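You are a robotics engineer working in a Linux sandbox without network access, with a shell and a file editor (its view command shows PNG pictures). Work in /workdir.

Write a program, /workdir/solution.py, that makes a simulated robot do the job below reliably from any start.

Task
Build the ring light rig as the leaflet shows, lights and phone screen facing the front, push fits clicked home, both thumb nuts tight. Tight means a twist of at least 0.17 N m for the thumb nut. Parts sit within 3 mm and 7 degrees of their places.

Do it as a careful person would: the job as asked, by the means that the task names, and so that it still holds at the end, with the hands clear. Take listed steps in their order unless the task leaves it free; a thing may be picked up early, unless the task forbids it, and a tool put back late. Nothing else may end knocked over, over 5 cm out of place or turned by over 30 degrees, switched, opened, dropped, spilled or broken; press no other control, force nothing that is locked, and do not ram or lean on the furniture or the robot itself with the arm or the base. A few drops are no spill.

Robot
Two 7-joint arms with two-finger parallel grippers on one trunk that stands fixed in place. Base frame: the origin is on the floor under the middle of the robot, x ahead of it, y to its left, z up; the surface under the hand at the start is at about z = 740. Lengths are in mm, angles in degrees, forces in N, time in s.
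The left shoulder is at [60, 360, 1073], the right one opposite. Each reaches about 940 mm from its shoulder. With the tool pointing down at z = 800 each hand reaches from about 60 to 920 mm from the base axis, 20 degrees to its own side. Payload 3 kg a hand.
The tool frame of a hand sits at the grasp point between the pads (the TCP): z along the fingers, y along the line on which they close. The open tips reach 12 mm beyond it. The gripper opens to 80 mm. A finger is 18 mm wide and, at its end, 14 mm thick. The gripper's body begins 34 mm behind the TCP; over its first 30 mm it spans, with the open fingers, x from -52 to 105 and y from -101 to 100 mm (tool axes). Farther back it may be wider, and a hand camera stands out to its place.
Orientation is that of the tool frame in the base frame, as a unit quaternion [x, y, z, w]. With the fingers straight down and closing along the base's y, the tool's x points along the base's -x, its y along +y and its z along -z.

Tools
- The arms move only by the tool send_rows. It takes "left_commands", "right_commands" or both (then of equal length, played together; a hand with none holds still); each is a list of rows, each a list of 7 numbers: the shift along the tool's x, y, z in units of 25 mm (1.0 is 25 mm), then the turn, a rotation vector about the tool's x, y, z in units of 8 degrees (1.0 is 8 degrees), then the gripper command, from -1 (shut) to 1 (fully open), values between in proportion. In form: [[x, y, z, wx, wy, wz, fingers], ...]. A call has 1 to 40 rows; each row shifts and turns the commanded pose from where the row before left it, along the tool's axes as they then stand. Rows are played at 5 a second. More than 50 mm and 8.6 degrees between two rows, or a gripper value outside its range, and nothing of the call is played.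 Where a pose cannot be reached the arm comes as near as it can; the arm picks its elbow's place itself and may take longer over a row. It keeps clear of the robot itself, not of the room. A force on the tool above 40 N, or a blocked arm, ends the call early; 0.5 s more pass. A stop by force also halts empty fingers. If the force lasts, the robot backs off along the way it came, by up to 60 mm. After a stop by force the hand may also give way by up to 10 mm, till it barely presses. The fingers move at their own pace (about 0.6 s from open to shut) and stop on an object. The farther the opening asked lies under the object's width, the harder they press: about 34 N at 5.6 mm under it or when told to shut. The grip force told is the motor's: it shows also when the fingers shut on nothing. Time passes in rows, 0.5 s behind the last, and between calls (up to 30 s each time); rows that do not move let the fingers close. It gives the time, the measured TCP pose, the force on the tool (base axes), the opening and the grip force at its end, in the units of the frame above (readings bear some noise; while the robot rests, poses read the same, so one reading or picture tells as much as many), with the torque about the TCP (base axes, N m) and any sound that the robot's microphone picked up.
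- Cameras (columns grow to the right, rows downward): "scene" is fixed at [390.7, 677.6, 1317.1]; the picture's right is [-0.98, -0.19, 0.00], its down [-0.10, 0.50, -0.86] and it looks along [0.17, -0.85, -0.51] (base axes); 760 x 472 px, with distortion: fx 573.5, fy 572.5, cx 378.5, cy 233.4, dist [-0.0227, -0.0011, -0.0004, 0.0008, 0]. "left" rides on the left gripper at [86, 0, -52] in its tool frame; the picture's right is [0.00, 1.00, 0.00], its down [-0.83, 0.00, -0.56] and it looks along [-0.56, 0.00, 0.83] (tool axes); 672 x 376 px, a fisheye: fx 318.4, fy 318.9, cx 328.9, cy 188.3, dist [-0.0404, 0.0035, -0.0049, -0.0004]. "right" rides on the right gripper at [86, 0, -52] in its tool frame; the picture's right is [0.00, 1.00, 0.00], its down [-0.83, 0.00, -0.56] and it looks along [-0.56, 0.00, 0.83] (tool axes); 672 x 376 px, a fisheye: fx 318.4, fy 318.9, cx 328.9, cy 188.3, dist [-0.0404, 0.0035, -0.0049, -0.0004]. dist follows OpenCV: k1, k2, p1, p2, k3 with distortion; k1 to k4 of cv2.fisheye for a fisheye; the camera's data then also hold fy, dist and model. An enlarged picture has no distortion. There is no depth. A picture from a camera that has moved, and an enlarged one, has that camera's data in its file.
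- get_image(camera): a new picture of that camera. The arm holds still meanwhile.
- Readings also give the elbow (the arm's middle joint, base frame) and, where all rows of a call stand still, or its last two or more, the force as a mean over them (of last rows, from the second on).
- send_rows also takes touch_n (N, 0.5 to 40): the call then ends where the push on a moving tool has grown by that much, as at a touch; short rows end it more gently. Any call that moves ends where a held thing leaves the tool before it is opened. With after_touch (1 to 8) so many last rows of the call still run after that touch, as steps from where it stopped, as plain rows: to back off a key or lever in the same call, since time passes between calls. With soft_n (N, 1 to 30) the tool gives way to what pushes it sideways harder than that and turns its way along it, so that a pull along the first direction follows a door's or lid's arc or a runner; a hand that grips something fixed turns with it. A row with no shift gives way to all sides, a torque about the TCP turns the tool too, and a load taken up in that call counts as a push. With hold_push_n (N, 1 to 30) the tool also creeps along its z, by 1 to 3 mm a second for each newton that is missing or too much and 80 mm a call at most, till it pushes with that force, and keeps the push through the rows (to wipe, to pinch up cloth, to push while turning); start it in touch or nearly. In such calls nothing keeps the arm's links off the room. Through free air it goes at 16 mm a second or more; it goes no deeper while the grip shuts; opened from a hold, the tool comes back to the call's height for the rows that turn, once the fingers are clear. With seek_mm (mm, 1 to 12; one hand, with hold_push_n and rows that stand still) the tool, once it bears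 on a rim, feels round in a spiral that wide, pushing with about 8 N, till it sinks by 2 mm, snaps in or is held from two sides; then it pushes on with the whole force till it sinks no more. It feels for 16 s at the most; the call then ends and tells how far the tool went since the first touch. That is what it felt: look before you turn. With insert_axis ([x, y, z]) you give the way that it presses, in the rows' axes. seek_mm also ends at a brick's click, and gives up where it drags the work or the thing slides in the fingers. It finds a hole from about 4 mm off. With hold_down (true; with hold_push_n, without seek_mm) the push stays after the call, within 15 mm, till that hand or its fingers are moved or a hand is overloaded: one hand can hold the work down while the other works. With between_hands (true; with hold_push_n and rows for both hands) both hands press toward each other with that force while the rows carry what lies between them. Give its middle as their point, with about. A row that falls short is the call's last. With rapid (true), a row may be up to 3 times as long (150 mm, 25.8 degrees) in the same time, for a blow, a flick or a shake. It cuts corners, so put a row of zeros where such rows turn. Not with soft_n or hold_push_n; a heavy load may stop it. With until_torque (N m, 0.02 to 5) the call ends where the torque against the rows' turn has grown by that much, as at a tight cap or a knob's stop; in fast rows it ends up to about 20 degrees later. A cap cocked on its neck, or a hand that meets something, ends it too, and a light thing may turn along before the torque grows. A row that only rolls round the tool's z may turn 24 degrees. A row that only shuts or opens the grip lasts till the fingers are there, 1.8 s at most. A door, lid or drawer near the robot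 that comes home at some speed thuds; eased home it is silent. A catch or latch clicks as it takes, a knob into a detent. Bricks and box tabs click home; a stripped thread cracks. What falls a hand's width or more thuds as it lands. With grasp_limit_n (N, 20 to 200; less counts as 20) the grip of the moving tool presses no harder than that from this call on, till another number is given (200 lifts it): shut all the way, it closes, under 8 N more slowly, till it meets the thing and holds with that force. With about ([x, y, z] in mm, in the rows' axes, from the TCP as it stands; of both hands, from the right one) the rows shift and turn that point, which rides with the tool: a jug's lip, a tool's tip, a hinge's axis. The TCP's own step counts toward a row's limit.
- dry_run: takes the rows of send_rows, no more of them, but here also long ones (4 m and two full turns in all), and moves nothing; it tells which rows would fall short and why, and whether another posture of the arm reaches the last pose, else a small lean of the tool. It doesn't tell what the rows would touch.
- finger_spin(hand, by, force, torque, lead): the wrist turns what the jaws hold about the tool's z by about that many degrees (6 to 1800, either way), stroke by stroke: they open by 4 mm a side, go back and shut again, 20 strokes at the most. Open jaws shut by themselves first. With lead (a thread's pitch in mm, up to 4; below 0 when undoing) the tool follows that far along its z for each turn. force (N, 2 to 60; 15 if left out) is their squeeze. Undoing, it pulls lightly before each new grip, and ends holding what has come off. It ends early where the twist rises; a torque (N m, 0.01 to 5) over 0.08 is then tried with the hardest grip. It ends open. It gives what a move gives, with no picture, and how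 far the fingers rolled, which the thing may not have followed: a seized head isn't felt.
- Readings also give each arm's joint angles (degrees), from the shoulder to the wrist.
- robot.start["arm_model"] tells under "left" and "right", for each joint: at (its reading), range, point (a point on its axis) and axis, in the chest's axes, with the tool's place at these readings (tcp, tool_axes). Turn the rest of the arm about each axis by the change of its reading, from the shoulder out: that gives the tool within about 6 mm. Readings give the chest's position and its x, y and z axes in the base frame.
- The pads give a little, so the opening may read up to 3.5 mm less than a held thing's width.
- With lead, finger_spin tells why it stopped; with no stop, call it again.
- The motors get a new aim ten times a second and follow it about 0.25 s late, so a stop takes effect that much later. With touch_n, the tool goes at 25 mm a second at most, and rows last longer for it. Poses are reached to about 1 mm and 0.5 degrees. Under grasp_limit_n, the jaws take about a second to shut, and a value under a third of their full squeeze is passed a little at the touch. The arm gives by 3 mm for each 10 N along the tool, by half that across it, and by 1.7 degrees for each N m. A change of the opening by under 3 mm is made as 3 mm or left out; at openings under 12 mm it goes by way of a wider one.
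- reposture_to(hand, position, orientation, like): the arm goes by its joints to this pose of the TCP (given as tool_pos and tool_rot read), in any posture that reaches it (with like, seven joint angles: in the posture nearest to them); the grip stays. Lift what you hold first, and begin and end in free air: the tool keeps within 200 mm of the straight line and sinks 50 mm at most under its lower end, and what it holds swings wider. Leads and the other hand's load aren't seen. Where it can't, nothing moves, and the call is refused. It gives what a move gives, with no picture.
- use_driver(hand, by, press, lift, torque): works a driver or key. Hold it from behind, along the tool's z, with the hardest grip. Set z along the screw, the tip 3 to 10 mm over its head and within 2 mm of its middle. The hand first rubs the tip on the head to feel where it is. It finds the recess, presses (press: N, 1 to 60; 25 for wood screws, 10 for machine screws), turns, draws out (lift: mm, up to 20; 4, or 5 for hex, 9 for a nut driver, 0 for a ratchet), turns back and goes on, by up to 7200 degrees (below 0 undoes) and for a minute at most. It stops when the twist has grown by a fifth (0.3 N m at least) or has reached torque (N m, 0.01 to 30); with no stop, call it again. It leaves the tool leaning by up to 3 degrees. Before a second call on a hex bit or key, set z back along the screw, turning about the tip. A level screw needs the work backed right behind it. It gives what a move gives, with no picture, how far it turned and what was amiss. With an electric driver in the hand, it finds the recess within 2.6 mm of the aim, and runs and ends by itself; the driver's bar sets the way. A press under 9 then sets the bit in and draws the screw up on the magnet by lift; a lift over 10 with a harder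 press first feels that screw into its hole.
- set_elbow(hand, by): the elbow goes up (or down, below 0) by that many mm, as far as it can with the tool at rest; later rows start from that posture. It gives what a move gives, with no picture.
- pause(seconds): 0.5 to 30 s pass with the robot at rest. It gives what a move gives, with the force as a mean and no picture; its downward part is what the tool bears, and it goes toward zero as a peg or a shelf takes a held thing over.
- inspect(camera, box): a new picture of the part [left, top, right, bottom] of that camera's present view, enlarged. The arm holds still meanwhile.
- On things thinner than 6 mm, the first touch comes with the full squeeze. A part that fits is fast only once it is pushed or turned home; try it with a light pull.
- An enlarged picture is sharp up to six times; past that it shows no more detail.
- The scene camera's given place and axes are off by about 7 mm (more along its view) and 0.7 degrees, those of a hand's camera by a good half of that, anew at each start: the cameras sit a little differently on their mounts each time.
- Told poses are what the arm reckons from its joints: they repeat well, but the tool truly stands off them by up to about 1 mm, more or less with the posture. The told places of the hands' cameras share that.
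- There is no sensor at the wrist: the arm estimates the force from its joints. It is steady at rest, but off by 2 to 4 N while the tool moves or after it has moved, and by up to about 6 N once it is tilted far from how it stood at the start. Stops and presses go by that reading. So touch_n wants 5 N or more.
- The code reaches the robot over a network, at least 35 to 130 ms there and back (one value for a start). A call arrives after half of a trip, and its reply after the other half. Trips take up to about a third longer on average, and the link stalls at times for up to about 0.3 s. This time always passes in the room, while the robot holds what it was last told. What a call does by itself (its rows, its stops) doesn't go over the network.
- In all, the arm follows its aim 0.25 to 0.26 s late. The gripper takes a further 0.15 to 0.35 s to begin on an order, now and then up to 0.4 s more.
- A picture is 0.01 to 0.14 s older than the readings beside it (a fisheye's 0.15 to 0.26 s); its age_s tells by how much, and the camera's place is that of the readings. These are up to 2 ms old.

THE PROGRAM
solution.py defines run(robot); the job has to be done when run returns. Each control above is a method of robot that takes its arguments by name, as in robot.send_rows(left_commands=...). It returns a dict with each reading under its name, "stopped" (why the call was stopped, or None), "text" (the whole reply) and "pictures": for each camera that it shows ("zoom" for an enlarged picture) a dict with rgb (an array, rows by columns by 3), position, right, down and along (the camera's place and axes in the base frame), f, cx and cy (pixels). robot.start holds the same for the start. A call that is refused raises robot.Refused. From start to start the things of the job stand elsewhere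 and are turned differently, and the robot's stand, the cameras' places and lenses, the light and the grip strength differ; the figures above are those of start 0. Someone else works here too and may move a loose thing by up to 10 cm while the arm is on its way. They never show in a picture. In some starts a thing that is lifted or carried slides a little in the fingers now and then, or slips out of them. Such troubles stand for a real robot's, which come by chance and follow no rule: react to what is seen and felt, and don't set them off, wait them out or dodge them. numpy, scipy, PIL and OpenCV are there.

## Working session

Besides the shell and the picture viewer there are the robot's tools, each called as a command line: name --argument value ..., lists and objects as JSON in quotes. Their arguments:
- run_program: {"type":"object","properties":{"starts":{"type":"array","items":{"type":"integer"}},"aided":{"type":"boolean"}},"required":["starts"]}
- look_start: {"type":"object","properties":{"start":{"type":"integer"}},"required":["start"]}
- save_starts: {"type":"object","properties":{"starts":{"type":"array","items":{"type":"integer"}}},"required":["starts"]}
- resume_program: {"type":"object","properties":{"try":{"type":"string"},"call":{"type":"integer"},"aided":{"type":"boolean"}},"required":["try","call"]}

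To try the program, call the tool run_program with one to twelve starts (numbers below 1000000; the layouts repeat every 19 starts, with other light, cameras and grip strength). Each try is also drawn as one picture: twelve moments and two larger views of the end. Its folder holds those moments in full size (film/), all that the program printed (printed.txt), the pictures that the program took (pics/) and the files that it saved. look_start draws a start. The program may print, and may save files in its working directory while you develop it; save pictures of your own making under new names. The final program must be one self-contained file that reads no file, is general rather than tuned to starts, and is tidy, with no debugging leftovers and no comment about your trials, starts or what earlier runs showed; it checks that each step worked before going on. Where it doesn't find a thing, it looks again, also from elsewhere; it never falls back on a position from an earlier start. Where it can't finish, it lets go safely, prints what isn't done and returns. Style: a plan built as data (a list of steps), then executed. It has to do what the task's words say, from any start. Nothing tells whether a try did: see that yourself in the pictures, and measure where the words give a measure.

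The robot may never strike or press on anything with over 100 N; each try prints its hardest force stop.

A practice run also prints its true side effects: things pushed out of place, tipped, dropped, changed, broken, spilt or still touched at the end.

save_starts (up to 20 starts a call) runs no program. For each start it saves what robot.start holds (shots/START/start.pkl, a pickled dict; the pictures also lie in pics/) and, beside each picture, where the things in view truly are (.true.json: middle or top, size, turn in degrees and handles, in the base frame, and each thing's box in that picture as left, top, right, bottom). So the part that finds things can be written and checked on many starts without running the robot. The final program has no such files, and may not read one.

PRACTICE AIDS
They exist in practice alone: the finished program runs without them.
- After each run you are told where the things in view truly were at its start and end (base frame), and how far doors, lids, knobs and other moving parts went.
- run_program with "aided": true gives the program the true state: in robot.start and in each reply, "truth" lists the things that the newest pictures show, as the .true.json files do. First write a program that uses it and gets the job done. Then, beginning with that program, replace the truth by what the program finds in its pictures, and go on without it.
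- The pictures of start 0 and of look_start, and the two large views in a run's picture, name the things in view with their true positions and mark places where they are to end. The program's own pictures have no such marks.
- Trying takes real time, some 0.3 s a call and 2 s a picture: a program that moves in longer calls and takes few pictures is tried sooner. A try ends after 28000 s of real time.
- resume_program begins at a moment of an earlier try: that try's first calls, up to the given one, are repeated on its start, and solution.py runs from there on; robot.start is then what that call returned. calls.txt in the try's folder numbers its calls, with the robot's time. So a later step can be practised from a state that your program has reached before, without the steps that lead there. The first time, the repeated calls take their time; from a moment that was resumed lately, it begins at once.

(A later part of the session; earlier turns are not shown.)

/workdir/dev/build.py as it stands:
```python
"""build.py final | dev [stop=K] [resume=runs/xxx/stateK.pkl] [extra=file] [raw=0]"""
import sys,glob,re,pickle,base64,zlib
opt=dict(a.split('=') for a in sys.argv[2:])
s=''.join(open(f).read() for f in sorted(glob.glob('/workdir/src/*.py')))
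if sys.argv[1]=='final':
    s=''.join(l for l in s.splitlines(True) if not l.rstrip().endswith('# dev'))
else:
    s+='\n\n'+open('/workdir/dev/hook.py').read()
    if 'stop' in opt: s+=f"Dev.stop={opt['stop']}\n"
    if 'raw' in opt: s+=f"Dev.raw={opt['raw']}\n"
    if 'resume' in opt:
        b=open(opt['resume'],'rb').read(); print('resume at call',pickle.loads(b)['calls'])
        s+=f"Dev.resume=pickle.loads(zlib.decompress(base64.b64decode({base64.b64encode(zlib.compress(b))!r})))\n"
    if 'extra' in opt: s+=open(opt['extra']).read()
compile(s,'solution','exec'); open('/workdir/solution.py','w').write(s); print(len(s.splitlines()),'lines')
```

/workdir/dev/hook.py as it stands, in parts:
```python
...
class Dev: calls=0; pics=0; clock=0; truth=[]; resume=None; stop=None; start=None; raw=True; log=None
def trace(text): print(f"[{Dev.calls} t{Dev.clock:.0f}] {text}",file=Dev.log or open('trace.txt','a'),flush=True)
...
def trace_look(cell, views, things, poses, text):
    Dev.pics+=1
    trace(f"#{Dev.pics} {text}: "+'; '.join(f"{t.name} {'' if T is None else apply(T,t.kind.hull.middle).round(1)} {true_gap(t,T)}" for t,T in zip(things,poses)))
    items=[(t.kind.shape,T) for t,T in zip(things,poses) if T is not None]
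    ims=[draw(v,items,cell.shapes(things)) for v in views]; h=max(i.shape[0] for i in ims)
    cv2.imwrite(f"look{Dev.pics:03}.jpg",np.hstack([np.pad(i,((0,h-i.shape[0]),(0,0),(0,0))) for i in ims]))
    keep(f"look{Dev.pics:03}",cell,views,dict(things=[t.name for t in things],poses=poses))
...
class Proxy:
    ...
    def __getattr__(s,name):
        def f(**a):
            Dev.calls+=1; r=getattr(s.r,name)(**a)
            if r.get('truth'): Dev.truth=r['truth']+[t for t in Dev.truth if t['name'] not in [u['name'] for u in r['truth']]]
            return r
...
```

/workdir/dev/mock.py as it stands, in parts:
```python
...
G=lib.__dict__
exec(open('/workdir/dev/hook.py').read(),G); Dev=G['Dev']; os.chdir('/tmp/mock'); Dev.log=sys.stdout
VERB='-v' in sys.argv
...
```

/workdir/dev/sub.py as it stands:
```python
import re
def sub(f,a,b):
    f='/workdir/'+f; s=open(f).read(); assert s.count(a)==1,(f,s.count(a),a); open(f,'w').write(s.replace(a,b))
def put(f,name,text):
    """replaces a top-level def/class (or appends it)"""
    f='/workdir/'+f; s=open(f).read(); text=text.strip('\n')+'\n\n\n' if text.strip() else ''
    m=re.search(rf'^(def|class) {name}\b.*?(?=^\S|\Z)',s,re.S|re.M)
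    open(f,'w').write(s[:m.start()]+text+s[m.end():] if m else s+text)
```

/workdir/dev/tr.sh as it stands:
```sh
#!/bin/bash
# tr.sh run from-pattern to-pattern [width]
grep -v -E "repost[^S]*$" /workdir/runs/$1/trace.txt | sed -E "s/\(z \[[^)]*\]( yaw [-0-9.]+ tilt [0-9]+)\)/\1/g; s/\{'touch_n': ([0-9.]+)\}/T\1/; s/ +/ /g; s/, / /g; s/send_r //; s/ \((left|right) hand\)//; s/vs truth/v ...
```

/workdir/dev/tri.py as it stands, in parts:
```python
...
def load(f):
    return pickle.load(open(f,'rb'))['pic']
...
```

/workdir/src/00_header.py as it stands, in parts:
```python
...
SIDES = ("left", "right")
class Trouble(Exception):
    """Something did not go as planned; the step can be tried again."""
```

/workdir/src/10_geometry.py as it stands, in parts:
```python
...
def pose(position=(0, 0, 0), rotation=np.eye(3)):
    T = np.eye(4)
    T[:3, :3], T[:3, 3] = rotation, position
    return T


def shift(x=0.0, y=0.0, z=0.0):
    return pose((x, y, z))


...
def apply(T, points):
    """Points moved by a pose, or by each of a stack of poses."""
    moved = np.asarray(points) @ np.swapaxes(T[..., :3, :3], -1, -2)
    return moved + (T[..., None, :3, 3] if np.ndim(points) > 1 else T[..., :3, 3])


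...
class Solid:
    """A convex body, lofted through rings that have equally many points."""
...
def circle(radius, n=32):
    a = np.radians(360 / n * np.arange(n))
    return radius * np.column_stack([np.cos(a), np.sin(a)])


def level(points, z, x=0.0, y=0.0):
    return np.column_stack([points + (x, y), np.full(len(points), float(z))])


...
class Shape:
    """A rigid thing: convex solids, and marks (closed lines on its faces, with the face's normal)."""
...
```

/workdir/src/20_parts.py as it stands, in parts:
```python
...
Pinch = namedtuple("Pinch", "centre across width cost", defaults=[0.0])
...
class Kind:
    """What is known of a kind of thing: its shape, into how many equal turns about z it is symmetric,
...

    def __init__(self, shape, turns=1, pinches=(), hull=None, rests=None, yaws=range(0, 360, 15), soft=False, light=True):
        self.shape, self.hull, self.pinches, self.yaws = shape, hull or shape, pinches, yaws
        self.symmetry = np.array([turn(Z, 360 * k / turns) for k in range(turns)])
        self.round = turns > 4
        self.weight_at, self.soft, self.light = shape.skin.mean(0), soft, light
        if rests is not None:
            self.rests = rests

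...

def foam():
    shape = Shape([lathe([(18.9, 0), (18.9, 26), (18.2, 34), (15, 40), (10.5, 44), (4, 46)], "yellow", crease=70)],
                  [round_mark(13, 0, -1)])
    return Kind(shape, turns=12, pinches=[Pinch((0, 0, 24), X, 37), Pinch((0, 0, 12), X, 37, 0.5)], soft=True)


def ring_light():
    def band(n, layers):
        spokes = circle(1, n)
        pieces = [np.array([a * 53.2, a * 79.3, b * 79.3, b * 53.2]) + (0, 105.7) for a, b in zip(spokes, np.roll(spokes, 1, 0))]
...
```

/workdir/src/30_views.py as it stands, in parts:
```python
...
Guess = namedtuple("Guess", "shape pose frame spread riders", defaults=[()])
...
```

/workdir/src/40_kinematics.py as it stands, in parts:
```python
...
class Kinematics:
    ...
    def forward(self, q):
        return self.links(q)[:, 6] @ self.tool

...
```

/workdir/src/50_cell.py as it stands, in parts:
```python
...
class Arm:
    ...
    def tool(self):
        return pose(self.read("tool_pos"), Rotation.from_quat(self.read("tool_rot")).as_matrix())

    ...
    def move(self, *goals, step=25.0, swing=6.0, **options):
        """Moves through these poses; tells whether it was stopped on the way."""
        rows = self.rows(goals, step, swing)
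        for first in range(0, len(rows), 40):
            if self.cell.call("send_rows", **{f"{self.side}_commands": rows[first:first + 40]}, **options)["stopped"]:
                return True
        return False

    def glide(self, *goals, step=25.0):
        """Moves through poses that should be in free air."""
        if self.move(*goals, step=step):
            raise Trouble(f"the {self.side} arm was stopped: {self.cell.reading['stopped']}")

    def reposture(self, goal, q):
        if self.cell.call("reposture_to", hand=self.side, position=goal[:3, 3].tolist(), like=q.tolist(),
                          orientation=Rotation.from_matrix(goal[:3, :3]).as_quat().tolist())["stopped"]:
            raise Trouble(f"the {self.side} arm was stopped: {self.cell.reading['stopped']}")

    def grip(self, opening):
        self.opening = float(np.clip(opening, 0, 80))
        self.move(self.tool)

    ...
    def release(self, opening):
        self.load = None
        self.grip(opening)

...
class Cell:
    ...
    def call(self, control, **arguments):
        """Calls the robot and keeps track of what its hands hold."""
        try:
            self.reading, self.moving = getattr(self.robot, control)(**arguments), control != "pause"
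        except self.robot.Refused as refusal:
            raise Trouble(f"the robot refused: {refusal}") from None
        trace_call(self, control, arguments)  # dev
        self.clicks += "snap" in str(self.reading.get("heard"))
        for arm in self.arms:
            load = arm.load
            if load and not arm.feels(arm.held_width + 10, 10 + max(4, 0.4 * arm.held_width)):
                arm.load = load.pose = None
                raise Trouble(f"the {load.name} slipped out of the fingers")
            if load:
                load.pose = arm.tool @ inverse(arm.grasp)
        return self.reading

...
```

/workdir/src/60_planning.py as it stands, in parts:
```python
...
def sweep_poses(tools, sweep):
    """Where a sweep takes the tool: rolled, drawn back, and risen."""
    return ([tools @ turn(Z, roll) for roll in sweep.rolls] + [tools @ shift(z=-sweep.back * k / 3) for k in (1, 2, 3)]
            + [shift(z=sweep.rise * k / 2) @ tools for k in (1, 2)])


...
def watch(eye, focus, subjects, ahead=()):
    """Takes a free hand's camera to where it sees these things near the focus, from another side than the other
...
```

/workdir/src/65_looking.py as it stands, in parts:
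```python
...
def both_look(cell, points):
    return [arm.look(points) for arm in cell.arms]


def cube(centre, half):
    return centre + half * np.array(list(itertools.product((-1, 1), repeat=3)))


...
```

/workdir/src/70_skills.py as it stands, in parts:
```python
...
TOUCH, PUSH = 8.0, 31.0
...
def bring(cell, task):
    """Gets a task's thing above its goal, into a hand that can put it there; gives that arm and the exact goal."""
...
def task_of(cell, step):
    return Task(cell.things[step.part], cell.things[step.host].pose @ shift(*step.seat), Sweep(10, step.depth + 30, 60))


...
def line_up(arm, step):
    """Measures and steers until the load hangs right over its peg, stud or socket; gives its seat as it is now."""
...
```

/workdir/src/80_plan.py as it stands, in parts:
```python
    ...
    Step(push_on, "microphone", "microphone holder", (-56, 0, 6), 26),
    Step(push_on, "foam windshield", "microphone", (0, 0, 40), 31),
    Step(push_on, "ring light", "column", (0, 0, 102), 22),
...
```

View /tmp/a.png

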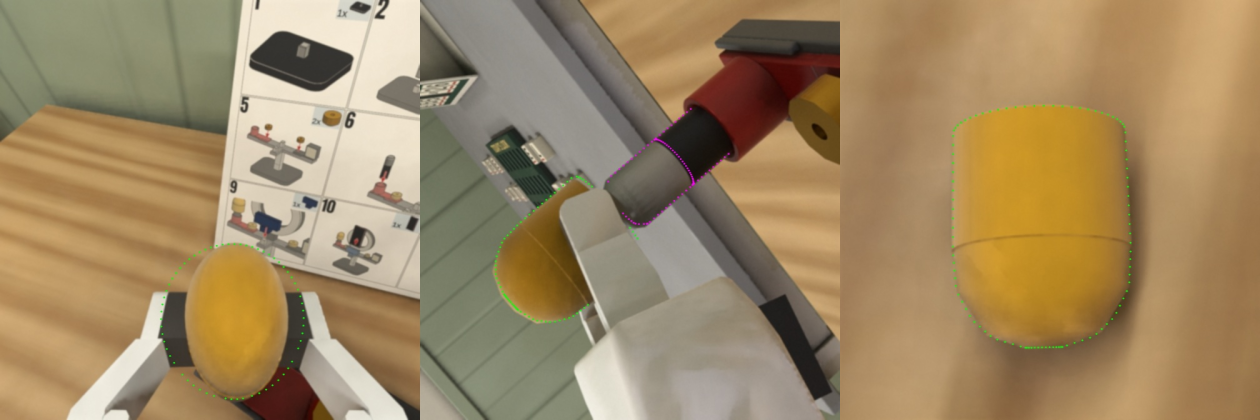

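```bash
cd /workdir && cat src/65_looking.py | sed -n '75,201p'; sed -n '/^class Shape/,/^def /p' src/10_geometry.py | head -60; sed -n '/^def lathe/,/^def /p' src/10_geometry.py
```

```text
        for thing in cell.missing():
            find(cell, thing, views, shake=(1, 0.15) if cell.placed() else (3, 0.4))
            if thing.name in ("base", "cross bar") and thing.pose is not None:
                views = calibrate(cell, views, 10)
    if cell.missing():
        raise Trouble("not found: " + ", ".join(thing.name for thing in cell.missing()))
    calibrate(cell, views, 4)
    cell.unexplored = []
    trace_survey(cell, views)  # dev
    views = []
    for eye, landmark in zip(cell.arms, ("cross bar", "base")):
        views += close_looks(eye, cell.things[landmark])
    calibrate(cell, views, 8, spread=2.0)
    trace_survey(cell, views)  # dev


def look_around(cell):
    """Finds what is lost, and whatever else no longer lies where it did."""
    views = []
    for lookouts in (LOOKOUTS, MORE_LOOKOUTS):
        views += look_from(cell, lookouts)
        for thing in cell.placed():
            if thing.kind.pinches and not thing.mounted:
                search = Search(thing.kind, views, cell.shapes([thing]), cell.table)
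                thing.pose = search.best([thing.pose], 4, least=0.33)
        for thing in cell.missing():
            find(cell, thing, views)
        trace_survey(cell, views)  # dev
        if not cell.missing():
            return
    raise Trouble("not found: " + ", ".join(thing.name for thing in cell.missing()))


def around(thing, margin=10.0):
    """The corners of a box around a thing."""
    shape = thing.kind.shape
    return apply(thing.pose, np.array(list(itertools.product(*zip(shape.low - margin, shape.high + margin)))))


def locate(arm, thing):
    """Measures a loose thing before the hand, and searches if it is gone. Tells whether it lay where expected."""
    cell, before = arm.cell, thing.pose
    view = arm.look(around(thing))
    found = Search(thing.kind, [view], cell.shapes([thing]), cell.table).best([before], 5, (0.5, 0.05), 0.33)
    trace_look(cell, [view], [thing], [found], "locate")  # dev
    if found is not None and max(apart(found, before)) < 7:
        thing.pose = found
        return True
    views = [view, arm.look()]
    find(cell, thing, views, apply(before, thing.kind.shape.middle)[:2] + np.array([[-170], [170]]))
    trace_look(cell, views, [thing], [thing.pose], "search")  # dev
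    if thing.pose is None:
        raise Trouble(f"the {thing.name} is no longer where it was")
    thing.pose = thing.kind.twin(thing.pose, before)
    return max(apart(thing.pose, before)) < 7


def in_fingers(arm, spread):
    """The guess that the load is about where it was, but for sliding between the pads."""
    return Guess(arm.load.kind.shape, arm.load.pose, arm.tool, np.array([spread, 0.6, spread, 1.0, spread, 1.0]))


def both_look(cell, points):
    return [arm.look(points) for arm in cell.arms]


def cube(centre, half):
    return centre + half * np.array(list(itertools.product((-1, 1), repeat=3)))


def move_rig(cell, move):
    for thing in cell.rig():
        thing.pose = move @ thing.pose


def find_rig(cell, views):
    """Searches for the base near where it was, and moves the whole rig along."""
    base = cell.things["base"]
    search = Search(base.kind, views, cell.shapes(cell.rig()), cell.table)
    found = search.at_rest(base.pose[:2, 3] + np.array([[-170], [170]]))
    if found is not None and max(apart(found, base.pose)) > 5:
        move_rig(cell, found @ inverse(base.pose))


def fit_on_rig(cell, views, part, guesses, host, reach):
    """Fits a part, from the best of some guesses, and its host. The rig is first fitted as one body, with the cross
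    bar rocked this way and that, for it has play on the column; then the host is let loose a little."""
    rig, bar = cell.rig([part]), cell.things["cross bar"]
    loose, wholes = cell.shapes(rig + [part]), []
    for angle in (0, -1.4, 1.4, -2.8, 2.8) if bar in rig else (0,):
        rock = bar.pose @ turn(Y, angle) @ inverse(bar.pose)
        shapes = [(thing.kind.shape, rock @ thing.pose if thing.rocks else thing.pose) for thing in rig]
        wholes.append(Guess(*shapes.pop(rig.index(host)), host.pose, np.array([3, 3, 0.5, 0.2, 0.2, 2]), shapes))
    whole = max(wholes, key=lambda body: fit([guesses[0], body], views, loose, reach).support[1])
    guess, first = max([(guess, fit([guess, whole], views, loose, reach)) for guess in guesses], key=lambda pair: pair[1].support[0])
    move = first.poses[1] @ inverse(whole.pose)
    alone = Guess(host.kind.shape, first.poses[1], first.poses[1] @ pose(host.kind.shape.middle), np.ones(6))
    result = fit([guess._replace(pose=first.poses[0]), alone], views, loose + [(shape, move @ T) for shape, T in whole.riders], 3)
    trace_look(cell, views, [part, host], result.poses, f"fit {first.support.round(2)} {result.support.round(2)}")  # dev
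    if result.support[1] > SUPPORT:
        move_rig(cell, levelled(move @ host.pose, host.pose) @ inverse(host.pose))
    return result


def slides(arm, views):
    """Guesses at how the load may have slid and turned between the pads."""
    search = Search(arm.load.kind, views, arm.cell.shapes([arm.load]), arm.cell.table)
    starts = np.array([arm.tool @ shift(x, 0, z) @ turn(Y, a) for x in (-6, 6) for z in (-6, 6) for a in range(-60, 61, 20)])
    poses = search.climb(starts @ inverse(arm.grasp), starts, np.eye(6)[[0, 2, 4]])
    return [in_fingers(arm, 6)._replace(pose=T) for T in poses[search.leading(poses, 4)]]


def measure(arm, host, focus, reach):
    """Measures with both cameras how the load sits in the fingers; gives the host's pose as it is now."""
    cell, load = arm.cell, arm.load
    views = both_look(cell, np.vstack([cube(focus, 40), cube(arm.tool[:3, 3], 10)]))
    result = fit_on_rig(cell, views, load, [in_fingers(arm, 4)], host, reach)
    if result.support[0] < 0.45:
        result = fit_on_rig(cell, views, load, [in_fingers(arm, 4), *slides(arm, views)], host, reach)
    if result.support[1] < SUPPORT:
        find_rig(cell, [eye.look() for eye in cell.arms])
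    if result.support.min() < SUPPORT:
        raise Trouble(f"the {load.name} cannot be made out above the {host.name}")
    load.pose, arm.grasp = result.poses[0], inverse(result.poses[0]) @ arm.tool
    return result.poses[1]


class Shape:
    """A rigid thing: convex solids, and marks (closed lines on its faces, with the face's normal)."""

    def __init__(self, solids, marks=(), step=2.0):
        self.solids = solids
        self.points = np.vstack([s.points for s in solids])
        self.low, self.high = self.points.min(0), self.points.max(0)
        self.middle = (self.low + self.high) / 2
        self.radius = np.linalg.norm(self.points - self.middle, axis=1).max()
        self.planes = np.vstack([s.planes for s in solids])
        self.first = np.cumsum([0] + [len(s.planes) for s in solids])[:-1]
        lines = [(s.points[i], s.points[j], s.planes[a, :3], s.planes[b, :3], s.planes[a, :3] @ s.planes[b, :3] < s.crease, k)
                 for k, s in enumerate(solids) for i, j, a, b in s.edges]
        lines += [(p, q, normal, normal, True, -1) for loop, normal in marks for p, q in zip(loop, np.roll(loop, -1, 0))]
        start, end, normal_a, normal_b, sharp, owner = (np.array(column) for column in zip(*lines))
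        length = np.linalg.norm(end - start, axis=1)
        count = np.where(length < 0.15 * step, 0, np.ceil(length / step)).astype(int)
        line = np.repeat(np.arange(len(count)), count)
        along = np.concatenate([(np.arange(c) + 0.5) / max(c, 1) for c in count])
        at = start[line] + along[:, None] * (end - start)[line]
        keep = owner[line] < 0
        keep[~keep] = self._exposed(at[~keep], normal_a[line][~keep], normal_b[line][~keep], owner[line][~keep])
        line = line[keep]
        self.edge, self.share = at[keep], length[line] / count[line] / step
        self.tangent, self.sharp = unit(end - start)[line], sharp[line]
        self.normal_a, self.normal_b = normal_a[line], normal_b[line]
        self.spacing = 1.5 * step
        self._cover(self.spacing)

    def _exposed(self, at, normal_a, normal_b, owner):
        """Edge points that do not lie on a joint between two solids of one colour."""
        colours = np.array([s.colour for s in self.solids])
        alike = colours[owner][:, None] == colours
        inward_a = unit(normal_a * np.sum(normal_a * normal_b, 1, keepdims=True) - normal_b)
        inward_b = unit(normal_b * np.sum(normal_a * normal_b, 1, keepdims=True) - normal_a)
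        covered_a = self.depths(at + 0.05 * normal_a + 0.2 * inward_a) < 0
        covered_b = self.depths(at + 0.05 * normal_b + 0.2 * inward_b) < 0
        later = owner[:, None] < np.arange(len(colours))
        return ~((covered_a | covered_b) & (alike | later)).any(1) & ~(covered_a.any(1) & covered_b.any(1))

    def _cover(self, step):
        """Spreads points evenly over the outer surface."""
        skin, normals, colours, count = [], [], [], 0.0
        for solid in self.solids:
            for face, plane in zip(solid.faces, solid.planes):
                a = solid.points[face].mean(0)
                for b, c in zip(solid.points[face], np.roll(solid.points[face], -1, 0)):
                    new = count + np.linalg.norm(np.cross(b - a, c - a)) / 2 / step ** 2
                    for k in range(int(count), int(new)):
                        u, v = k * 0.754877666 % 1, k * 0.569840291 % 1
                        u, v = (u, v) if u + v < 1 else (1 - u, 1 - v)
                        skin.append(a + u * (b - a) + v * (c - a))
                        normals.append(plane[:3])
                        colours.append(solid.colour)
                    count = new
        skin, normals = np.array(skin), np.array(normals)
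        outer = self.distance(skin + 0.01 * normals) > 0
        self.skin, self.skin_normal, self.skin_colour = skin[outer], normals[outer], np.array(colours)[outer]

    def depths(self, points):
def lathe(profile, colour, x=0.0, y=0.0, n=32, crease=35):
    return Solid([level(circle(r, n), z, x, y) for r, z in profile], colour, crease)


def upright(points, y):
```

```bash
cd /workdir/dev && python3 - <<'E'
from sub import *
put('src/20_parts.py','foam','''
def foam():
    def cap(flat):
        profile = [(18.9, 0), (18.9, 26), (18.2, 34), (15, 40), (10.5, 44), (4, 46)]
        solid = Solid([level(circle(r, 32) * (flat, 1), z) for r, z in profile], "yellow", crease=70)
        return Shape([solid], [(level(circle(13) * (flat, 1), 0), -Z)])

    return Kind(cap(1), turns=12, squeezed=cap(0.67), pinches=[Pinch((0, 0, 24), X, 37), Pinch((0, 0, 14), X, 37, 0.5)])
''')
sub('src/20_parts.py','''yaws=range(0, 360, 15), soft=False, light=True):''','''yaws=range(0, 360, 15), squeezed=None, light=True):''')
sub('src/20_parts.py','''        self.weight_at, self.soft, self.light = shape.skin.mean(0), soft, light
''','''        self.held, self.soft = squeezed or shape, squeezed is not None
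        self.weight_at, self.light = shape.skin.mean(0), light
''')
sub('src/65_looking.py','Guess(arm.load.kind.shape, arm.load.pose, arm.tool','Guess(arm.load.kind.held, arm.load.pose, arm.tool')
sub('src/80_plan.py','"microphone", (0, 0, 40), 31)','"microphone", (0, 0, 45), 26)')
E
cat > x3.py <<'E'
_insert=insert
def peek(cell,text):
    f=cell.things['foam windshield']; views=both_look(cell,cube(f.pose[:3,3],45)); trace_look(cell,views,[f,cell.things['microphone']],[f.pose,cell.things['microphone'].pose],text)
    trace(str([(t['centre'],t['tilt']) for t in Dev.truth if t['name'] in('foam windshield','microphone')]))
def insert(cell, step, forces, short=0.0):
    if step.part!='foam windshield': return _insert(cell,step,forces,short)
    task, host = task_of(cell, step), cell.things[step.host]
    arm, place = bring(cell, task)
    part, clicks = arm.load, cell.clicks
    watch(arm.other, apply(place, (0, 0, step.depth)), [part, host], sweep_poses(place @ arm.grasp, task.sweep))
    seat=line_up(arm,step); g=arm.grasp
    arm.move(seat@shift(z=step.depth-4)@g,step=1.5,touch_n=TOUCH); peek(cell,'on')
    arm.release(33); peek(cell,'eased')
    arm.move(seat@shift(z=4)@g,step=1.5,touch_n=TOUCH); peek(cell,'down')
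    arm.grip(50); peek(cell,'open')
    arm.glide(arm.tool@shift(z=-60),step=12)
    part.mounted, part.clicked = True, cell.clicks > clicks
    part.rocks=True
E
cd .. && python3 dev/build.py dev resume=runs/016_start1/state9.pkl extra=dev/x3.py
```

```text
resume at call 404
2183 lines
```

resume_program --try "016_start1" --call 404 --aided true

```text
start 1: the program ran to its end; ended at 1331 s after 75 calls; force stops 0; side effects: rl ring is still touched; picture: runs/018_start1/film.png
truly, at the start (base frame, mm): weighted base middle [706.0, -244.0, 761.0], turned 64.0 degrees; cross bar middle [702.0, -45.0, 756.0], turned 177.0 degrees; microphone holder middle [451.0, -159.0, 756.0], turned -106.0 degrees; fill light middle [499.0, 124.0, 766.0], turned -102.0 degrees; pink phone middle [676.0, -448.0, 823.0], turned -61.0 degrees; square column middle [573.0, -419.0, 802.0], turned -123.0 degrees; thumb nut middle [552.0, -213.0, 748.0], turned 33.0 degrees; thumb nut middle [555.0, -323.0, 748.0], turned -131.0 degrees; microphone middle [473.0, 12.0, 751.0], turned 21.0 degrees; foam windshield middle [769.0, 124.0, 758.0], turned -164.0 degrees; ring light middle [741.0, -602.0, 752.0], turned -90.0 degrees; phone cradle middle [515.0, -550.0, 753.0], turned -62.0 degrees; phone rest middle [676.0, -448.0, 755.0], turned -61.0 degrees
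truly, at the end (base frame, mm): weighted base middle [730.0, -221.0, 761.0], turned -105.0 degrees; cross bar middle [717.0, -217.0, 866.0], turned -105.0 degrees; microphone holder middle [765.0, -127.0, 878.0], turned -105.0 degrees; fill light middle [714.0, -324.0, 888.0], turned -105.0 degrees; pink phone middle [676.0, -448.0, 823.0], turned -61.0 degrees; square column middle [740.0, -223.0, 822.0], turned -105.0 degrees; thumb nut middle [758.0, -156.0, 876.0], turned 50.0 degrees; thumb nut middle [722.0, -291.0, 876.0], turned 140.0 degrees; microphone middle [771.0, -103.0, 904.0], turned 136.0 degrees; foam windshield middle [771.0, -103.0, 936.0], turned -165.0 degrees; ring light middle [742.0, -602.0, 841.0], turned -91.0 degrees; phone cradle middle [515.0, -550.0, 753.0], turned -62.0 degrees; phone rest middle [676.0, -448.0, 755.0], turned -61.0 degrees; leaflet middle [995.0, -247.0, 873.0], turned -89.0 degrees
ring light: the robot refused: it found no way there; nothing moved
ring light: the robot refused: it found no way there; nothing moved
ring light: the robot refused: it found no way there; nothing moved
the right arm finds no clear way
Not done: ring light, phone cradle, phone
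```

```bash
cd /workdir && dev/tr.sh 018_start1 '' '' 190 | tail -n +8| head -60; sed -n '1,135p' src/60_planning.py
```

```text
[420] #38 fit [0.53 0.45] [0.55 0.56]: foam windshield [ 773. -101.9 993.1] vs [ 0. -0.9 0.1] yaw -164.0 tilt 2; microphone [ 770.8 -100.5 902.9] vs [-0.2 2.5 -1.1] yaw 136.0 tilt 0
[420] foam windshield off [-2.4 -2.6 57.7 -2.2 -0.7 -0. ]
[421] l 4 T8.0 -> [770.0 -100.7 957.6] F[-1.4 2.8 0.5] M[-0.23 0.03 -0.37] w25.7/3
[423] l 1 T8.0 -> [769.7 -99.9 958.2] F[-2.0 3.0 0.3] M[-0.25 -0.14 -0.52] w25.7/2
[426] #39 fit [0.56 0.43] [0.54 0.64]: foam windshield [770.5 -99.8 968.6] vs [ 0.5 -0.8 1.6] yaw -164.0 tilt 1; microphone [ 770.9 -101.9 904.4] vs [-0.1 1.1 0.4] yaw 136.0 tilt 0
[426] foam windshield off [ 2.2 -0.4 31.7 -0.1 1.2 0. ]
[427] l 1 T8.0 -> [769.8 -102.1 954.8] F[-1.8 2.1 1.1] M[-0.24 -0.09 -0.19] w25.7/3
[430] #40 fit [0.51 0.45] [0.49 0.7 ]: foam windshield [ 770.6 -102.2 965.8] vs [-0.4 -0.2 1.8] yaw -165.0 tilt 0; microphone [ 770.6 -100.9 904.2] vs [-0.4 2.1 0.2] yaw 136.0 tilt 0
[430] foam windshield off [-0.9 0.1 29.1 -0.5 -1. 0. ]
[431] l 1 T8.0 -> [770.2 -100.9 953.9] F[-1.7 1.7 1.3] M[-0.35 0.12 -0.33] w25.7/2
[433] l 5 T8.0 -> [769.5 -100.9 948.2] F[-1.8 2.1 1.4] M[-0.13 -0.11 -0.44] w25.7/4
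[436] #41 on: foam windshield [ 770.3 -100.8 959.1] vs [ 0.3 -0.8 1.1] yaw -165.0 tilt 1; microphone [ 770.8 -100.8 903.5] vs [-1.2 0.2 3.5] yaw 136.0 tilt 2
[436] [([772.0 -101.0 900.0] 2) ([770.0 -100.0 958.0] 1)]
[437] l 1 -> [769.5 -100.8 948.3] F[-1.6 1.6 1.4] M[-0.23 -0.13 -0.57] w33.3/2
[440] #42 eased: foam windshield [ 770.3 -100.8 959.1] vs [ 2.3 -0.8 2.1] yaw -164.0 tilt 5; microphone [ 770.8 -100.8 903.5] vs [-0.2 1.2 1.5] yaw 136.0 tilt 1
[440] [([771.0 -102.0 902.0] 1) ([768.0 -100.0 957.0] 5)]
[441] l 13 T8.0 -> [770.7 -99.7 932.3] F[-2.3 4.6 5.0] M[-0.04 -0.06 -0.26] w33.7/2
[444] #43 down: foam windshield [ 770.3 -100.8 959.1] vs [-0.7 -1.8 10.1] yaw -161.0 tilt 5; microphone [ 770.8 -100.8 903.5] vs [-1.2 0.2 6.5] yaw 136.0 tilt 3
[444] [([772.0 -101.0 897.0] 3) ([771.0 -99.0 949.0] 5)]
[445] l 1 -> [770.3 -100.5 930.1] F[-1.2 2.4 0.1] M[-0.16 0.0 -0.23] w50.2/0
[448] #44 open: foam windshield [ 770.3 -100.8 959.1] vs [-0.7 2.2 22.1] yaw -164.0 tilt 0; microphone [ 770.8 -100.8 903.5] vs [-0.2 2.2 -0.5] yaw 136.0 tilt 0
[448] [([771.0 -103.0 904.0] 0) ([771.0 -103.0 937.0] 0)]
[449] l 6 -> [715.1 -114.8 947.8] F[-0.9 2.1 0.6] M[-0.26 0.0 -0.16] w50.2/0
[452] #45 fit [0.55 0.4 ] [0.64 0.63]: foam windshield [ 771.4 -103.1 937.7] vs [ 0.4 -0.1 0.7] yaw -164.0 tilt 0; microphone [ 771.1 -100.9 900.9] vs [ 0.1 2.1 -3.1] yaw 136.0 tilt 0
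[452] foam windshield sits [-2.5 0.4 4.3 -0. -0.9 0. ]
[455] r 1 -> [772.1 -102.0 1015.5] F[-0.5 -0.8 0.4] M[-0.02 -0.05 -0.09] w0.0/28
[460] r 5 T8.0 -> [771.7 -101.4 983.0] F[-0.5 -0.6 -1.5] M[0.03 -0.09 -0.07] w0.0/28
[461] r 40 T31.0 -> [773.6 -98.9 964.8] F[-0.5 -0.8 4.0] M[0.11 -0.13 -0.08] w0.0/28 HEARD snap STOP row 40: touch
[462] r 7 -> [771.9 -101.2 1013.0] F[-0.8 -0.4 -0.5] M[0.0 -0.16 -0.03] w0.0/28
[463] r 1 -> [772.1 -101.3 1013.3] F[-0.7 -0.6 -0.7] M[0.01 -0.16 -0.02] w60.4/0
[466] #46 fit [0.63 0.44] [0.64 0.7 ]: foam windshield [ 772.3 -103.2 936.3] vs [ 1.3 -0.2 0.3] yaw -165.0 tilt 0; microphone [ 772.2 -103.1 903.2] vs [ 1.2 -0.1 -0.8] yaw 136.0 tilt 0
[466] foam windshield sits [ 0.1 0.1 0.6 -0. -0.1 -0. ]
[466] ===== step 10 ring light (cpu 10)
[466] route right 5.1 grasp [ -2. -6. 172.] [ 0.3 1. -0. ] w26
[469] r 1 -> [821.1 -582.6 825.0] F[-0.4 -0.4 0.2] M[-0.02 -0.13 -0.06] w42.2/0
[471] #47 locate: ring light [ 742.4 -601.4 752. ] vs [1.4 0.6 0. ] yaw -90.0 tilt 90
[472] r 4 T8.0 -> [820.9 -599.6 758.4] F[0.9 -0.6 0.6] M[0.1 0.05 -0.1] w42.2/0
[473] r 1 -> [820.7 -599.7 758.0] F[-1.2 -0.6 2.0] M[0.28 -0.17 -0.03] w25.7/36
[474] r 5 -> [820.9 -599.5 797.7] F[0.8 0.4 -0.4] M[0.03 -0.14 -0.1] w25.7/36
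[476] PRINT ring light: the robot refused: it found no way there; nothing moved
[477] PRINT ring light: the robot refused: it found no way there; nothing moved
[478] PRINT ring light: the robot refused: it found no way there; nothing moved
[479] PRINT the right arm finds no clear way
[479] PRINT Not done: ring light phone cradle phone
# ---------------------------------------------------------------------------------------------
# Planning ways through the air
# ---------------------------------------------------------------------------------------------

MARGIN = 22.0


def freedom(arm, q):
    """For each posture how far the arm and its load are from everything else, up to a little over MARGIN."""
    cell, tools = arm.cell, arm.model.forward(q)
    hand, least = hand_balls(tools, arm.width), np.inf
    if arm.load:
        points = apply(tools @ inverse(arm.grasp), arm.load.kind.outer_points)
        hand = joined(hand, (points, np.zeros(points.shape[1])))
        least = points[..., 0].mean(1) - cell.table[0, 0]
    balls = joined(arm.model.balls(q), hand)
    return np.minimum(least, np.min([cell.room(*balls, [arm.load], MARGIN + 5), above_table(*balls), before_robot(*hand),
                                     ball_gap(*balls, arm.other.balls()) - 10], 0))


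def leg_is_clear(arm, a, b, free_a, free_b):
    """Whether the arm may turn its joints evenly from a to b; near a tight end less room will do."""
    rough = arm.balls(np.linspace(a, b, 9))[0]
    length = np.linalg.norm(np.diff(rough, axis=0), axis=2).max(1).sum()
    share = np.linspace(0, 1, 3 + int(length / 18))[1:-1]
    needed = np.minimum(MARGIN - 4, np.minimum(free_a + 0.1 * share * length, free_b + 0.1 * (1 - share) * length) - 4)
    return all(np.all(freedom(arm, a + np.outer(share[k::4], b - a)) >= needed[k::4]) for k in range(min(4, len(share))))


def way_points(arm, start, goal, rng):
    """Postures above and between two others."""
    share = np.r_[np.zeros(16), np.ones(16), rng.random(60)]
    lift = np.r_[np.tile([25, 50, 80, 120, 160, 200, 250, 300], 4), rng.uniform(20, 320, 60)]
    inward = np.r_[np.tile(np.repeat([0, 0.25], 8), 2), rng.uniform(0, 0.4, 60)]
    seeds = start + np.outer(share, goal - start)
    tools = arm.model.forward(seeds)
    tools[:, :2, 3] += inward[:, None] * ((400, arm.model.shoulder[1]) - tools[:, :2, 3])
    tools[32:, :2, 3] += rng.normal(0, 50, (60, 2))
    tools[:, 2, 3] = np.minimum(tools[:, 2, 3] + lift, 1280)
    return arm.model.solve(tools, seeds, 14, relax=0.0)[0]


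def find_way(arm, goal, rng):
    """The postures by which the arm gets to the goal soonest, keeping a load low; or None."""
    q = np.vstack([arm.joints, goal, way_points(arm, arm.joints, goal, rng)])
    free = freedom(arm, q)
    if free[1] < 2:
        return None
    keep = (free >= MARGIN) | (np.arange(len(q)) < 2)
    q, free = q[keep], free[keep]
    height = arm.model.forward(q)[:, 2, 3] - TABLE
    cost = (1 + cdist(q, q) / 60) * (1 + np.maximum.outer(height, height) / (150 if arm.load else 1500))
    clear = set()
    for _ in range(120):
        total, before = dijkstra(cost, indices=0, return_predecessors=True)
        if np.isinf(total[1]):
            return None
        way = [1]
        while way[0]:
            way.insert(0, before[way[0]])
        for a, b in zip(way, way[1:]):
            if (a, b) not in clear and not leg_is_clear(arm, q[a], q[b], free[a], free[b]):
                cost[a, b] = cost[b, a] = np.inf
                break
            clear.add((a, b))
        else:
            return q[way]
    return None


def stages(arm, a, b):
    """The postures up to b that keep each of the robot's own moves close to a straight line."""
    path = arm.model.forward(np.linspace(a, b, 9))[:, :3, 3]
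    bulge = np.linalg.norm(path - np.linspace(path[0], path[-1], 9), axis=1).max()
    if bulge < 100 and path[:, 2].min() > path[[0, -1], 2].min() - 25 and np.abs(b - a).max() < 150:
        return [b]
    return stages(arm, a, (a + b) / 2) + stages(arm, (a + b) / 2, b)


def reach_for(arm, goal, q, tries=2):
    """Takes the tool to the goal, in a posture like q, if a way there is clear of everything; tells whether."""
    q, rng = arm.model.solve(goal[None], q, 12, relax=0.0)[0][0], np.random.default_rng(0)
    if max(apart(arm.tool, goal)) < 1.5 and np.abs(q - arm.joints).max() < 25:
        return True
    for _ in range(tries):
        way = find_way(arm, q, rng)
        if way is not None:
            for via in [stage for a, b in zip(way, way[1:]) for stage in stages(arm, a, b)][:-1]:
                arm.reposture(arm.model.forward(via)[0], via)
            arm.reposture(goal, q)
            return True
    return False


def travel(arm, goal, q):
    """Takes the tool to the goal, in a posture like q; the other hand makes room if it has to."""
    if not reach_for(arm, goal, q, tries=1):
        if not arm.other.load:
            park(arm.other)
        if not reach_for(arm, goal, q, tries=4):
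            raise Trouble(f"the {arm.side} arm finds no clear way")


def park(arm):
    """Takes an empty hand up and out to its own side; tells whether it got there."""
    goal = pose((380, 1.3 * arm.model.shoulder[1], 1120), axes(-Z, Y))
    return reach_for(arm, goal, arm.model.postures([goal])[0][0], tries=4)


# ---------------------------------------------------------------------------------------------
# Choosing grasps
# ---------------------------------------------------------------------------------------------

Holds = namedtuple("Holds", "number grasp width place q cost")
Sweep = namedtuple("Sweep", "spare rise back rolls", defaults=[(0,)])
Task = namedtuple("Task", "thing goal sweep")
Route = namedtuple("Route", "cost arm hold")
Vantages = namedtuple("Vantages", "tool camera q cost")
Exchange = namedtuple("Exchange", "cost at grasp width giver_q taker_q")
PICKING, LAYING = Sweep(spare=16, rise=40, back=70), Sweep(spare=12, rise=35, back=60)
HANDOVER, LAYING_ANEW = 6.0, 30.0


def sweep_poses(tools, sweep):
    """Where a sweep takes the tool: rolled, drawn back, and risen."""
    return ([tools @ turn(Z, roll) for roll in sweep.rolls] + [tools @ shift(z=-sweep.back * k / 3) for k in (1, 2, 3)]
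            + [shift(z=sweep.rise * k / 2) @ tools for k in (1, 2)])


def holds(arm, thing, places, grasps, sweep, lenient=False):
    """The ways in which the arm can hold a thing at one of these places. The fingers must be able to open by
    sweep.spare there, and the hand to rise, to draw back and to roll as far as the sweep says."""
    cell, (place, number) = arm.cell, np.indices((len(places), len(grasps.poses))).reshape(2, -1)
    gap, most_strain = (0.0, 14) if lenient else (2.0, 8)
    tools = places[place] @ grasps.poses[number]
```

```bash
cd /workdir && tail -n 9 runs/018_start1/calls.txt | cut -c1-420; grep -n '^\[47[45]' runs/018_start1/trace.txt | cut -c1-250; cat src/40_kinematics.py
```

```text
468 1315.7 s reposture_to
469 1316.9 s send_rows
470 1318.0 s pause
471 1318.1 s inspect
472 1321.9 s send_rows
473 1323.6 s send_rows
474 1325.2 s send_rows
475 1326.4 s reposture_to
476 1331.4 s reposture_to
61:[474 t1325]   r send_r 5  -> [820.9, -599.5, 797.7] F[0.8, 0.4, -0.4] M[0.03, -0.14, -0.1] w25.7/36
62:[475 t1326]   r repost   -> [821.7, -599.2, 847.5] F[1.8, -0.2, -1.5] M[0.08, 0.02, -0.04] w25.7/36 dq0
# ---------------------------------------------------------------------------------------------
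# Arm kinematics, for many postures at once
# ---------------------------------------------------------------------------------------------

class Kinematics:
    """One arm, built from the robot's own description of it."""

    EASY = np.array([0, 10, 0, 110, 0, 55, -45.0])
    STIFFNESS = np.array([0.3, 0.1, 1.0, 0.1, 0.6, 0.1, 0.15])

    def __init__(self, start, side):
        model = start["arm_model"][side]
        chest = pose(start["chest position"], np.transpose(start["chest axes"]))
        self.at = np.array(model["at"], float)
        self.low, self.high = np.array(model["range"], float).T
        self.point = apply(chest, np.array(model["point"], float))
        self.axis = unit(np.array(model["axis"], float) @ chest[:3, :3].T)
        self.tool = chest @ pose(model["tcp"], axes(model["tool_axes"][2], np.array(model["tool_axes"][1], float)))
        self.cross = np.array([np.cross(a, np.eye(3)).T for a in self.axis])
        self.shoulder = self.point[1]
        p, a, tool = self.point, self.axis, self.tool[:3, 2]
        forearm = a[4] * np.sign(a[4] @ (p[4] - p[3]))
        rods = [(0, p[0] - 200 * Z, p[0], 85), (0, p[1] - 60 * a[1], p[1] + 60 * a[1], 70), (1, p[1], p[2], 66),
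                (2, p[3] - 55 * a[3], p[3] + 55 * a[3], 66), (3, p[4] - 385 * forearm, p[4] - 200 * forearm, 62),
                (4, p[5] - 75 * a[5], p[5] + 75 * a[5], 52), (5, p[5], p[6] - 107 * tool, 52),
                (5, p[6] - 140 * tool, p[6] - 70 * tool, 48)]
        rods += [(4, p[5] + 80 * side * a[5], p[5] + 25 * side * a[5] - 200 * forearm, 45) for side in (-1, 1)]
        strings = [chain(rod[1:]) for rod in rods]
        self.ball_centre, self.ball_radius = joined(*strings)
        self.ball_link = np.concatenate([[rod[0]] * len(radii) for rod, (_, radii) in zip(rods, strings)])

    def links(self, q):
        """How each of the seven links has moved since the described posture: shape (n, 7, 4, 4)."""
        angle = np.radians(np.atleast_2d(q) - self.at)[..., None, None]
        R = np.eye(3) + np.sin(angle) * self.cross + (1 - np.cos(angle)) * (self.cross @ self.cross)
        T = np.zeros(R.shape[:2] + (4, 4))
        T[..., :3, :3], T[..., 3, 3] = R, 1
        T[..., :3, 3] = self.point - (R @ self.point[..., None])[..., 0]
        for k in range(1, 7):
            T[:, k] = T[:, k - 1] @ T[:, k]
        return T

    def forward(self, q):
        return self.links(q)[:, 6] @ self.tool

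    def solve(self, goals, q, rounds=30, relax=0.25):
        """Damped least squares from the postures q toward the goals; gives postures and which of them arrived."""
        q = np.array(np.broadcast_to(q, (len(goals), 7)), float)
        low, high = self.low + 3, self.high - 3
        low[3] = 32
        for k in range(rounds):
            T = self.links(q)
            tool = T[:, 6] @ self.tool
            spin = rotation_vectors(goals[:, :3, :3] @ tool[:, :3, :3].transpose(0, 2, 1))
            error = np.hstack([(goals[:, :3, 3] - tool[:, :3, 3]) / 300, spin])
            size = np.linalg.norm(error, axis=1, keepdims=True)
            if k == rounds - 1:
                break
            axis = (T[..., :3, :3] @ self.axis[..., None])[..., 0]
            point = (T[..., :3, :3] @ self.point[..., None])[..., 0] + T[..., :3, 3]
            J = np.concatenate([np.cross(axis, tool[:, None, :3, 3] - point) / 300, axis], 2).transpose(0, 2, 1)
            room = np.minimum(q - low, high - q)
            pull = np.radians(self.EASY - q) * (self.STIFFNESS + np.clip(1 - room / 20, 0, 1)) * relax * (k < rounds - 6)
            error = error * np.minimum(1, 0.6 / np.maximum(size, 1e-9)) - (J @ pull[..., None])[..., 0]
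            free = np.ones_like(q)
            for _ in range(2):
                weighted = J * free[:, None]
                gram = weighted @ J.transpose(0, 2, 1) + (1e-4 + 0.02 * np.minimum(size, 1)[..., None]) * np.eye(6)
                step = np.degrees(pull + (weighted.transpose(0, 2, 1) @ np.linalg.solve(gram, error[..., None]))[..., 0])
                free = np.where((q + step < low) | (q + step > high), 0.02, free)
            q = np.clip(q + step, low, high)
        return q, size[:, 0] < 0.003

    def postures(self, goals):
        """For each goal the easiest posture that reaches it, and its strain (infinite if there is none)."""
        goals = np.asarray(goals)
        best, cost = np.tile(self.EASY, (len(goals), 1)), np.full(len(goals), np.inf)
        wrist = goals[:, :3, 3] - 207 * goals[:, :3, 2]
        near = np.flatnonzero(np.linalg.norm(wrist - self.shoulder, axis=1) < 810)
        seeds = [(0, 0, 40), (0, 0, -130), (40, -80, -45), (-40, 80, -45), (40, -80, -170), (-40, 80, 80)]
        for k, (third, fifth, last) in enumerate(seeds):
            todo = near if k < 2 else near[cost[near] > 2]
            if len(todo):
                q, reached = self.solve(goals[todo], np.array([0, 15, third, 105, fifth, 50, last], float))
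                strain = np.where(reached, self.strain(q), np.inf)
                better = strain < cost[todo]
                best[todo[better]], cost[todo[better]] = q[better], strain[better]
        return best, cost

    def strain(self, q):
        """Grows near the joints' limits, with the arm stretched out and with the elbow swung aside."""
        room = np.minimum(q - self.low, self.high - q)
        return (3 * np.sum(np.clip(1 - room / 25, 0, 1) ** 2, -1) + 3 * np.clip((58 - q[..., 3]) / 25, 0, 2) ** 2
                + (q[..., 2] / 80) ** 2 + (q[..., 4] / 130) ** 2)

    def balls(self, q):
        """Balls that cover the arm from its foot to its wrist, for each posture."""
        T = self.links(q)[:, self.ball_link]
        return (T[..., :3, :3] @ self.ball_centre[..., None])[..., 0] + T[..., :3, 3], self.ball_radius


def chain(*rods):
    """Centres and radii of balls strung along rods (one end, other end, radius)."""
    balls = [np.r_[centre, radius] for a, b, radius in rods
             for centre in np.linspace(a, b, 1 + int(np.ceil(np.linalg.norm(np.subtract(a, b)) / max(0.9 * radius, 6))))]
    return np.array(balls)[:, :3], np.array(balls)[:, 3]


FINGER = chain(*[((x, y, 10), (x, y, -8), 2) for x in (-7, 7) for y in (2, 11)],
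               ((0, 7, 5), (0, 8, -7), 7), ((0, 13, -16), (0, 17, -30), 10.5))
PALM = chain(*[((0, -83, z), (0, 83, z), 21) for z in (-55, -87)], *[((x, -95, -41), (x, 95, -41), 7) for x in (-13, 13)],
             *[((-42, y, -52), (-42, y, -68), 12) for y in (-7, 7)],
             ((0, 0, -125), (0, 0, -160), 47), ((0, -68, -128), (0, 68, -128), 33),
             ((30, 0, -95), (70, 0, -78), 12), ((91, 0, -63), (91, 0, -63), 23))
CAMERA = pose((86, 0, -52), axes((-0.561, 0, 0.828), -np.array([0.828, 0, 0.561])))


def hand_balls(tools, openings):
    """Balls that cover the hand, for each tool pose and opening."""
    tools = np.reshape(tools, (-1, 4, 4))
    finger = FINGER[0] + np.multiply.outer(np.broadcast_to(openings, len(tools)) / 2, Y)[:, None]
    local = np.concatenate([finger, finger * (1, -1, 1), np.broadcast_to(PALM[0], (len(tools), *PALM[0].shape))], 1)
    return apply(tools, local), np.r_[FINGER[1], FINGER[1], PALM[1]]


def joined(*balls):
    return np.concatenate([centres for centres, _ in balls], -2), np.concatenate([radii for _, radii in balls])


def clearance(centres, radii, obstacles, enough):
    """For each set of balls its distance from the nearest of the placed shapes, but no more than enough."""
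    least = np.full(len(centres), float(enough))
    if not len(centres):
        return least
    low, high = (centres - radii[:, None]).min(1) - enough, (centres + radii[:, None]).max(1) + enough
    for shape, T in obstacles:
        corners = apply(T, shape.points)
        sets = np.flatnonzero(np.all((low < corners.max(0)) & (high > corners.min(0)), 1))
        local = apply(inverse(T), centres[sets].reshape(-1, 3)).reshape(len(sets), len(radii), 3)
        outside = np.linalg.norm(np.maximum(np.maximum(shape.low - local, local - shape.high), 0), axis=2)
        row, ball = np.nonzero(outside - radii < enough)
        if len(row):
            distance = shape.distance(local[row, ball])
            distance = np.where(distance > 0, np.maximum(distance, outside[row, ball]), distance)
            np.minimum.at(least, sets[row], distance - radii[ball])
    return least


def ball_gap(centres, radii, other):
    """For each set of balls its distance from one other set."""
    low, high = (other[0] - other[1][:, None]).min(0), (other[0] + other[1][:, None]).max(0)
    outside = np.linalg.norm(np.maximum(np.maximum(low - centres, centres - high), 0), axis=2) - radii
    row, ball = np.nonzero(outside < 60)
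    least = np.full(len(centres), 60.0)
    for part in np.array_split(np.arange(len(row)), 1 + len(row) // 20000):
        gaps = (cdist(centres[row[part], ball[part]], other[0]) - other[1]).min(1) - radii[ball[part]]
        np.minimum.at(least, row[part], gaps)
    return least
```

```bash
cd /workdir/dev && python3 - <<'E'
from sub import *
sub('dev/hook.py','''            Dev.calls+=1; r=getattr(s.r,name)(**a)
''','''            try: r=getattr(s.r,name)(**a)
            except s.Refused as e:
                trace(f"REFUSED {name} {e} { {k:np.round(v,2).tolist() for k,v in a.items() if k in('position','orientation','like')} } from {getattr(s,'last',None)}"); raise
            Dev.calls+=1
            if 'left_joint angles' in r: s.last=[r[h+'_joint angles'] for h in SIDES]
''')
sub('src/50_cell.py','''    def reposture(self, goal, q):
        if self.cell.call("reposture_to", hand=self.side, position=goal[:3, 3].tolist(), like=q.tolist(),
                          orientation=Rotation.from_matrix(goal[:3, :3]).as_quat().tolist())["stopped"]:
            raise Trouble(f"the {self.side} arm was stopped: {self.cell.reading['stopped']}")
''','''    def reposture(self, goal, q, halvings=3):
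        """Turns the joints to a posture; in two halves if the robot refuses to go there at once."""
        try:
            self.cell.call("reposture_to", hand=self.side, position=goal[:3, 3].tolist(), like=q.tolist(),
                           orientation=Rotation.from_matrix(goal[:3, :3]).as_quat().tolist())
        except Refusal:
            if not halvings:
                raise
            middle = (self.joints + q) / 2
            self.reposture(self.model.forward(middle)[0], middle, halvings - 1)
            self.reposture(goal, q, halvings - 1)
        if self.cell.reading["stopped"]:
            raise Trouble(f"the {self.side} arm was stopped: {self.cell.reading['stopped']}")
''')
sub('src/50_cell.py','raise Trouble(f"the robot refused: {refusal}") from None','raise Refusal(f"the robot refused: {refusal}") from None')
E
cat ../src/00_header.py
```

```text
"""Builds the ring light rig with two arms.

The hand cameras find the parts by colour and measure them by fitting their shapes to the pictures' edges.
Grasps, handovers and ways through the air are planned against everything that was found. PLAN, at the end
of this file, lists the leaflet's steps; run() carries them out, checks each one and repeats it if it failed.
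"""

import copy
import itertools
from collections import namedtuple
from functools import cached_property

import cv2
import numpy as np
from scipy.sparse.csgraph import dijkstra
from scipy.spatial import ConvexHull
from scipy.spatial.distance import cdist
from scipy.spatial.transform import Rotation

TABLE = 740.0
SIDES = ("left", "right")


class Trouble(Exception):
    """Something did not go as planned; the step can be tried again."""
```

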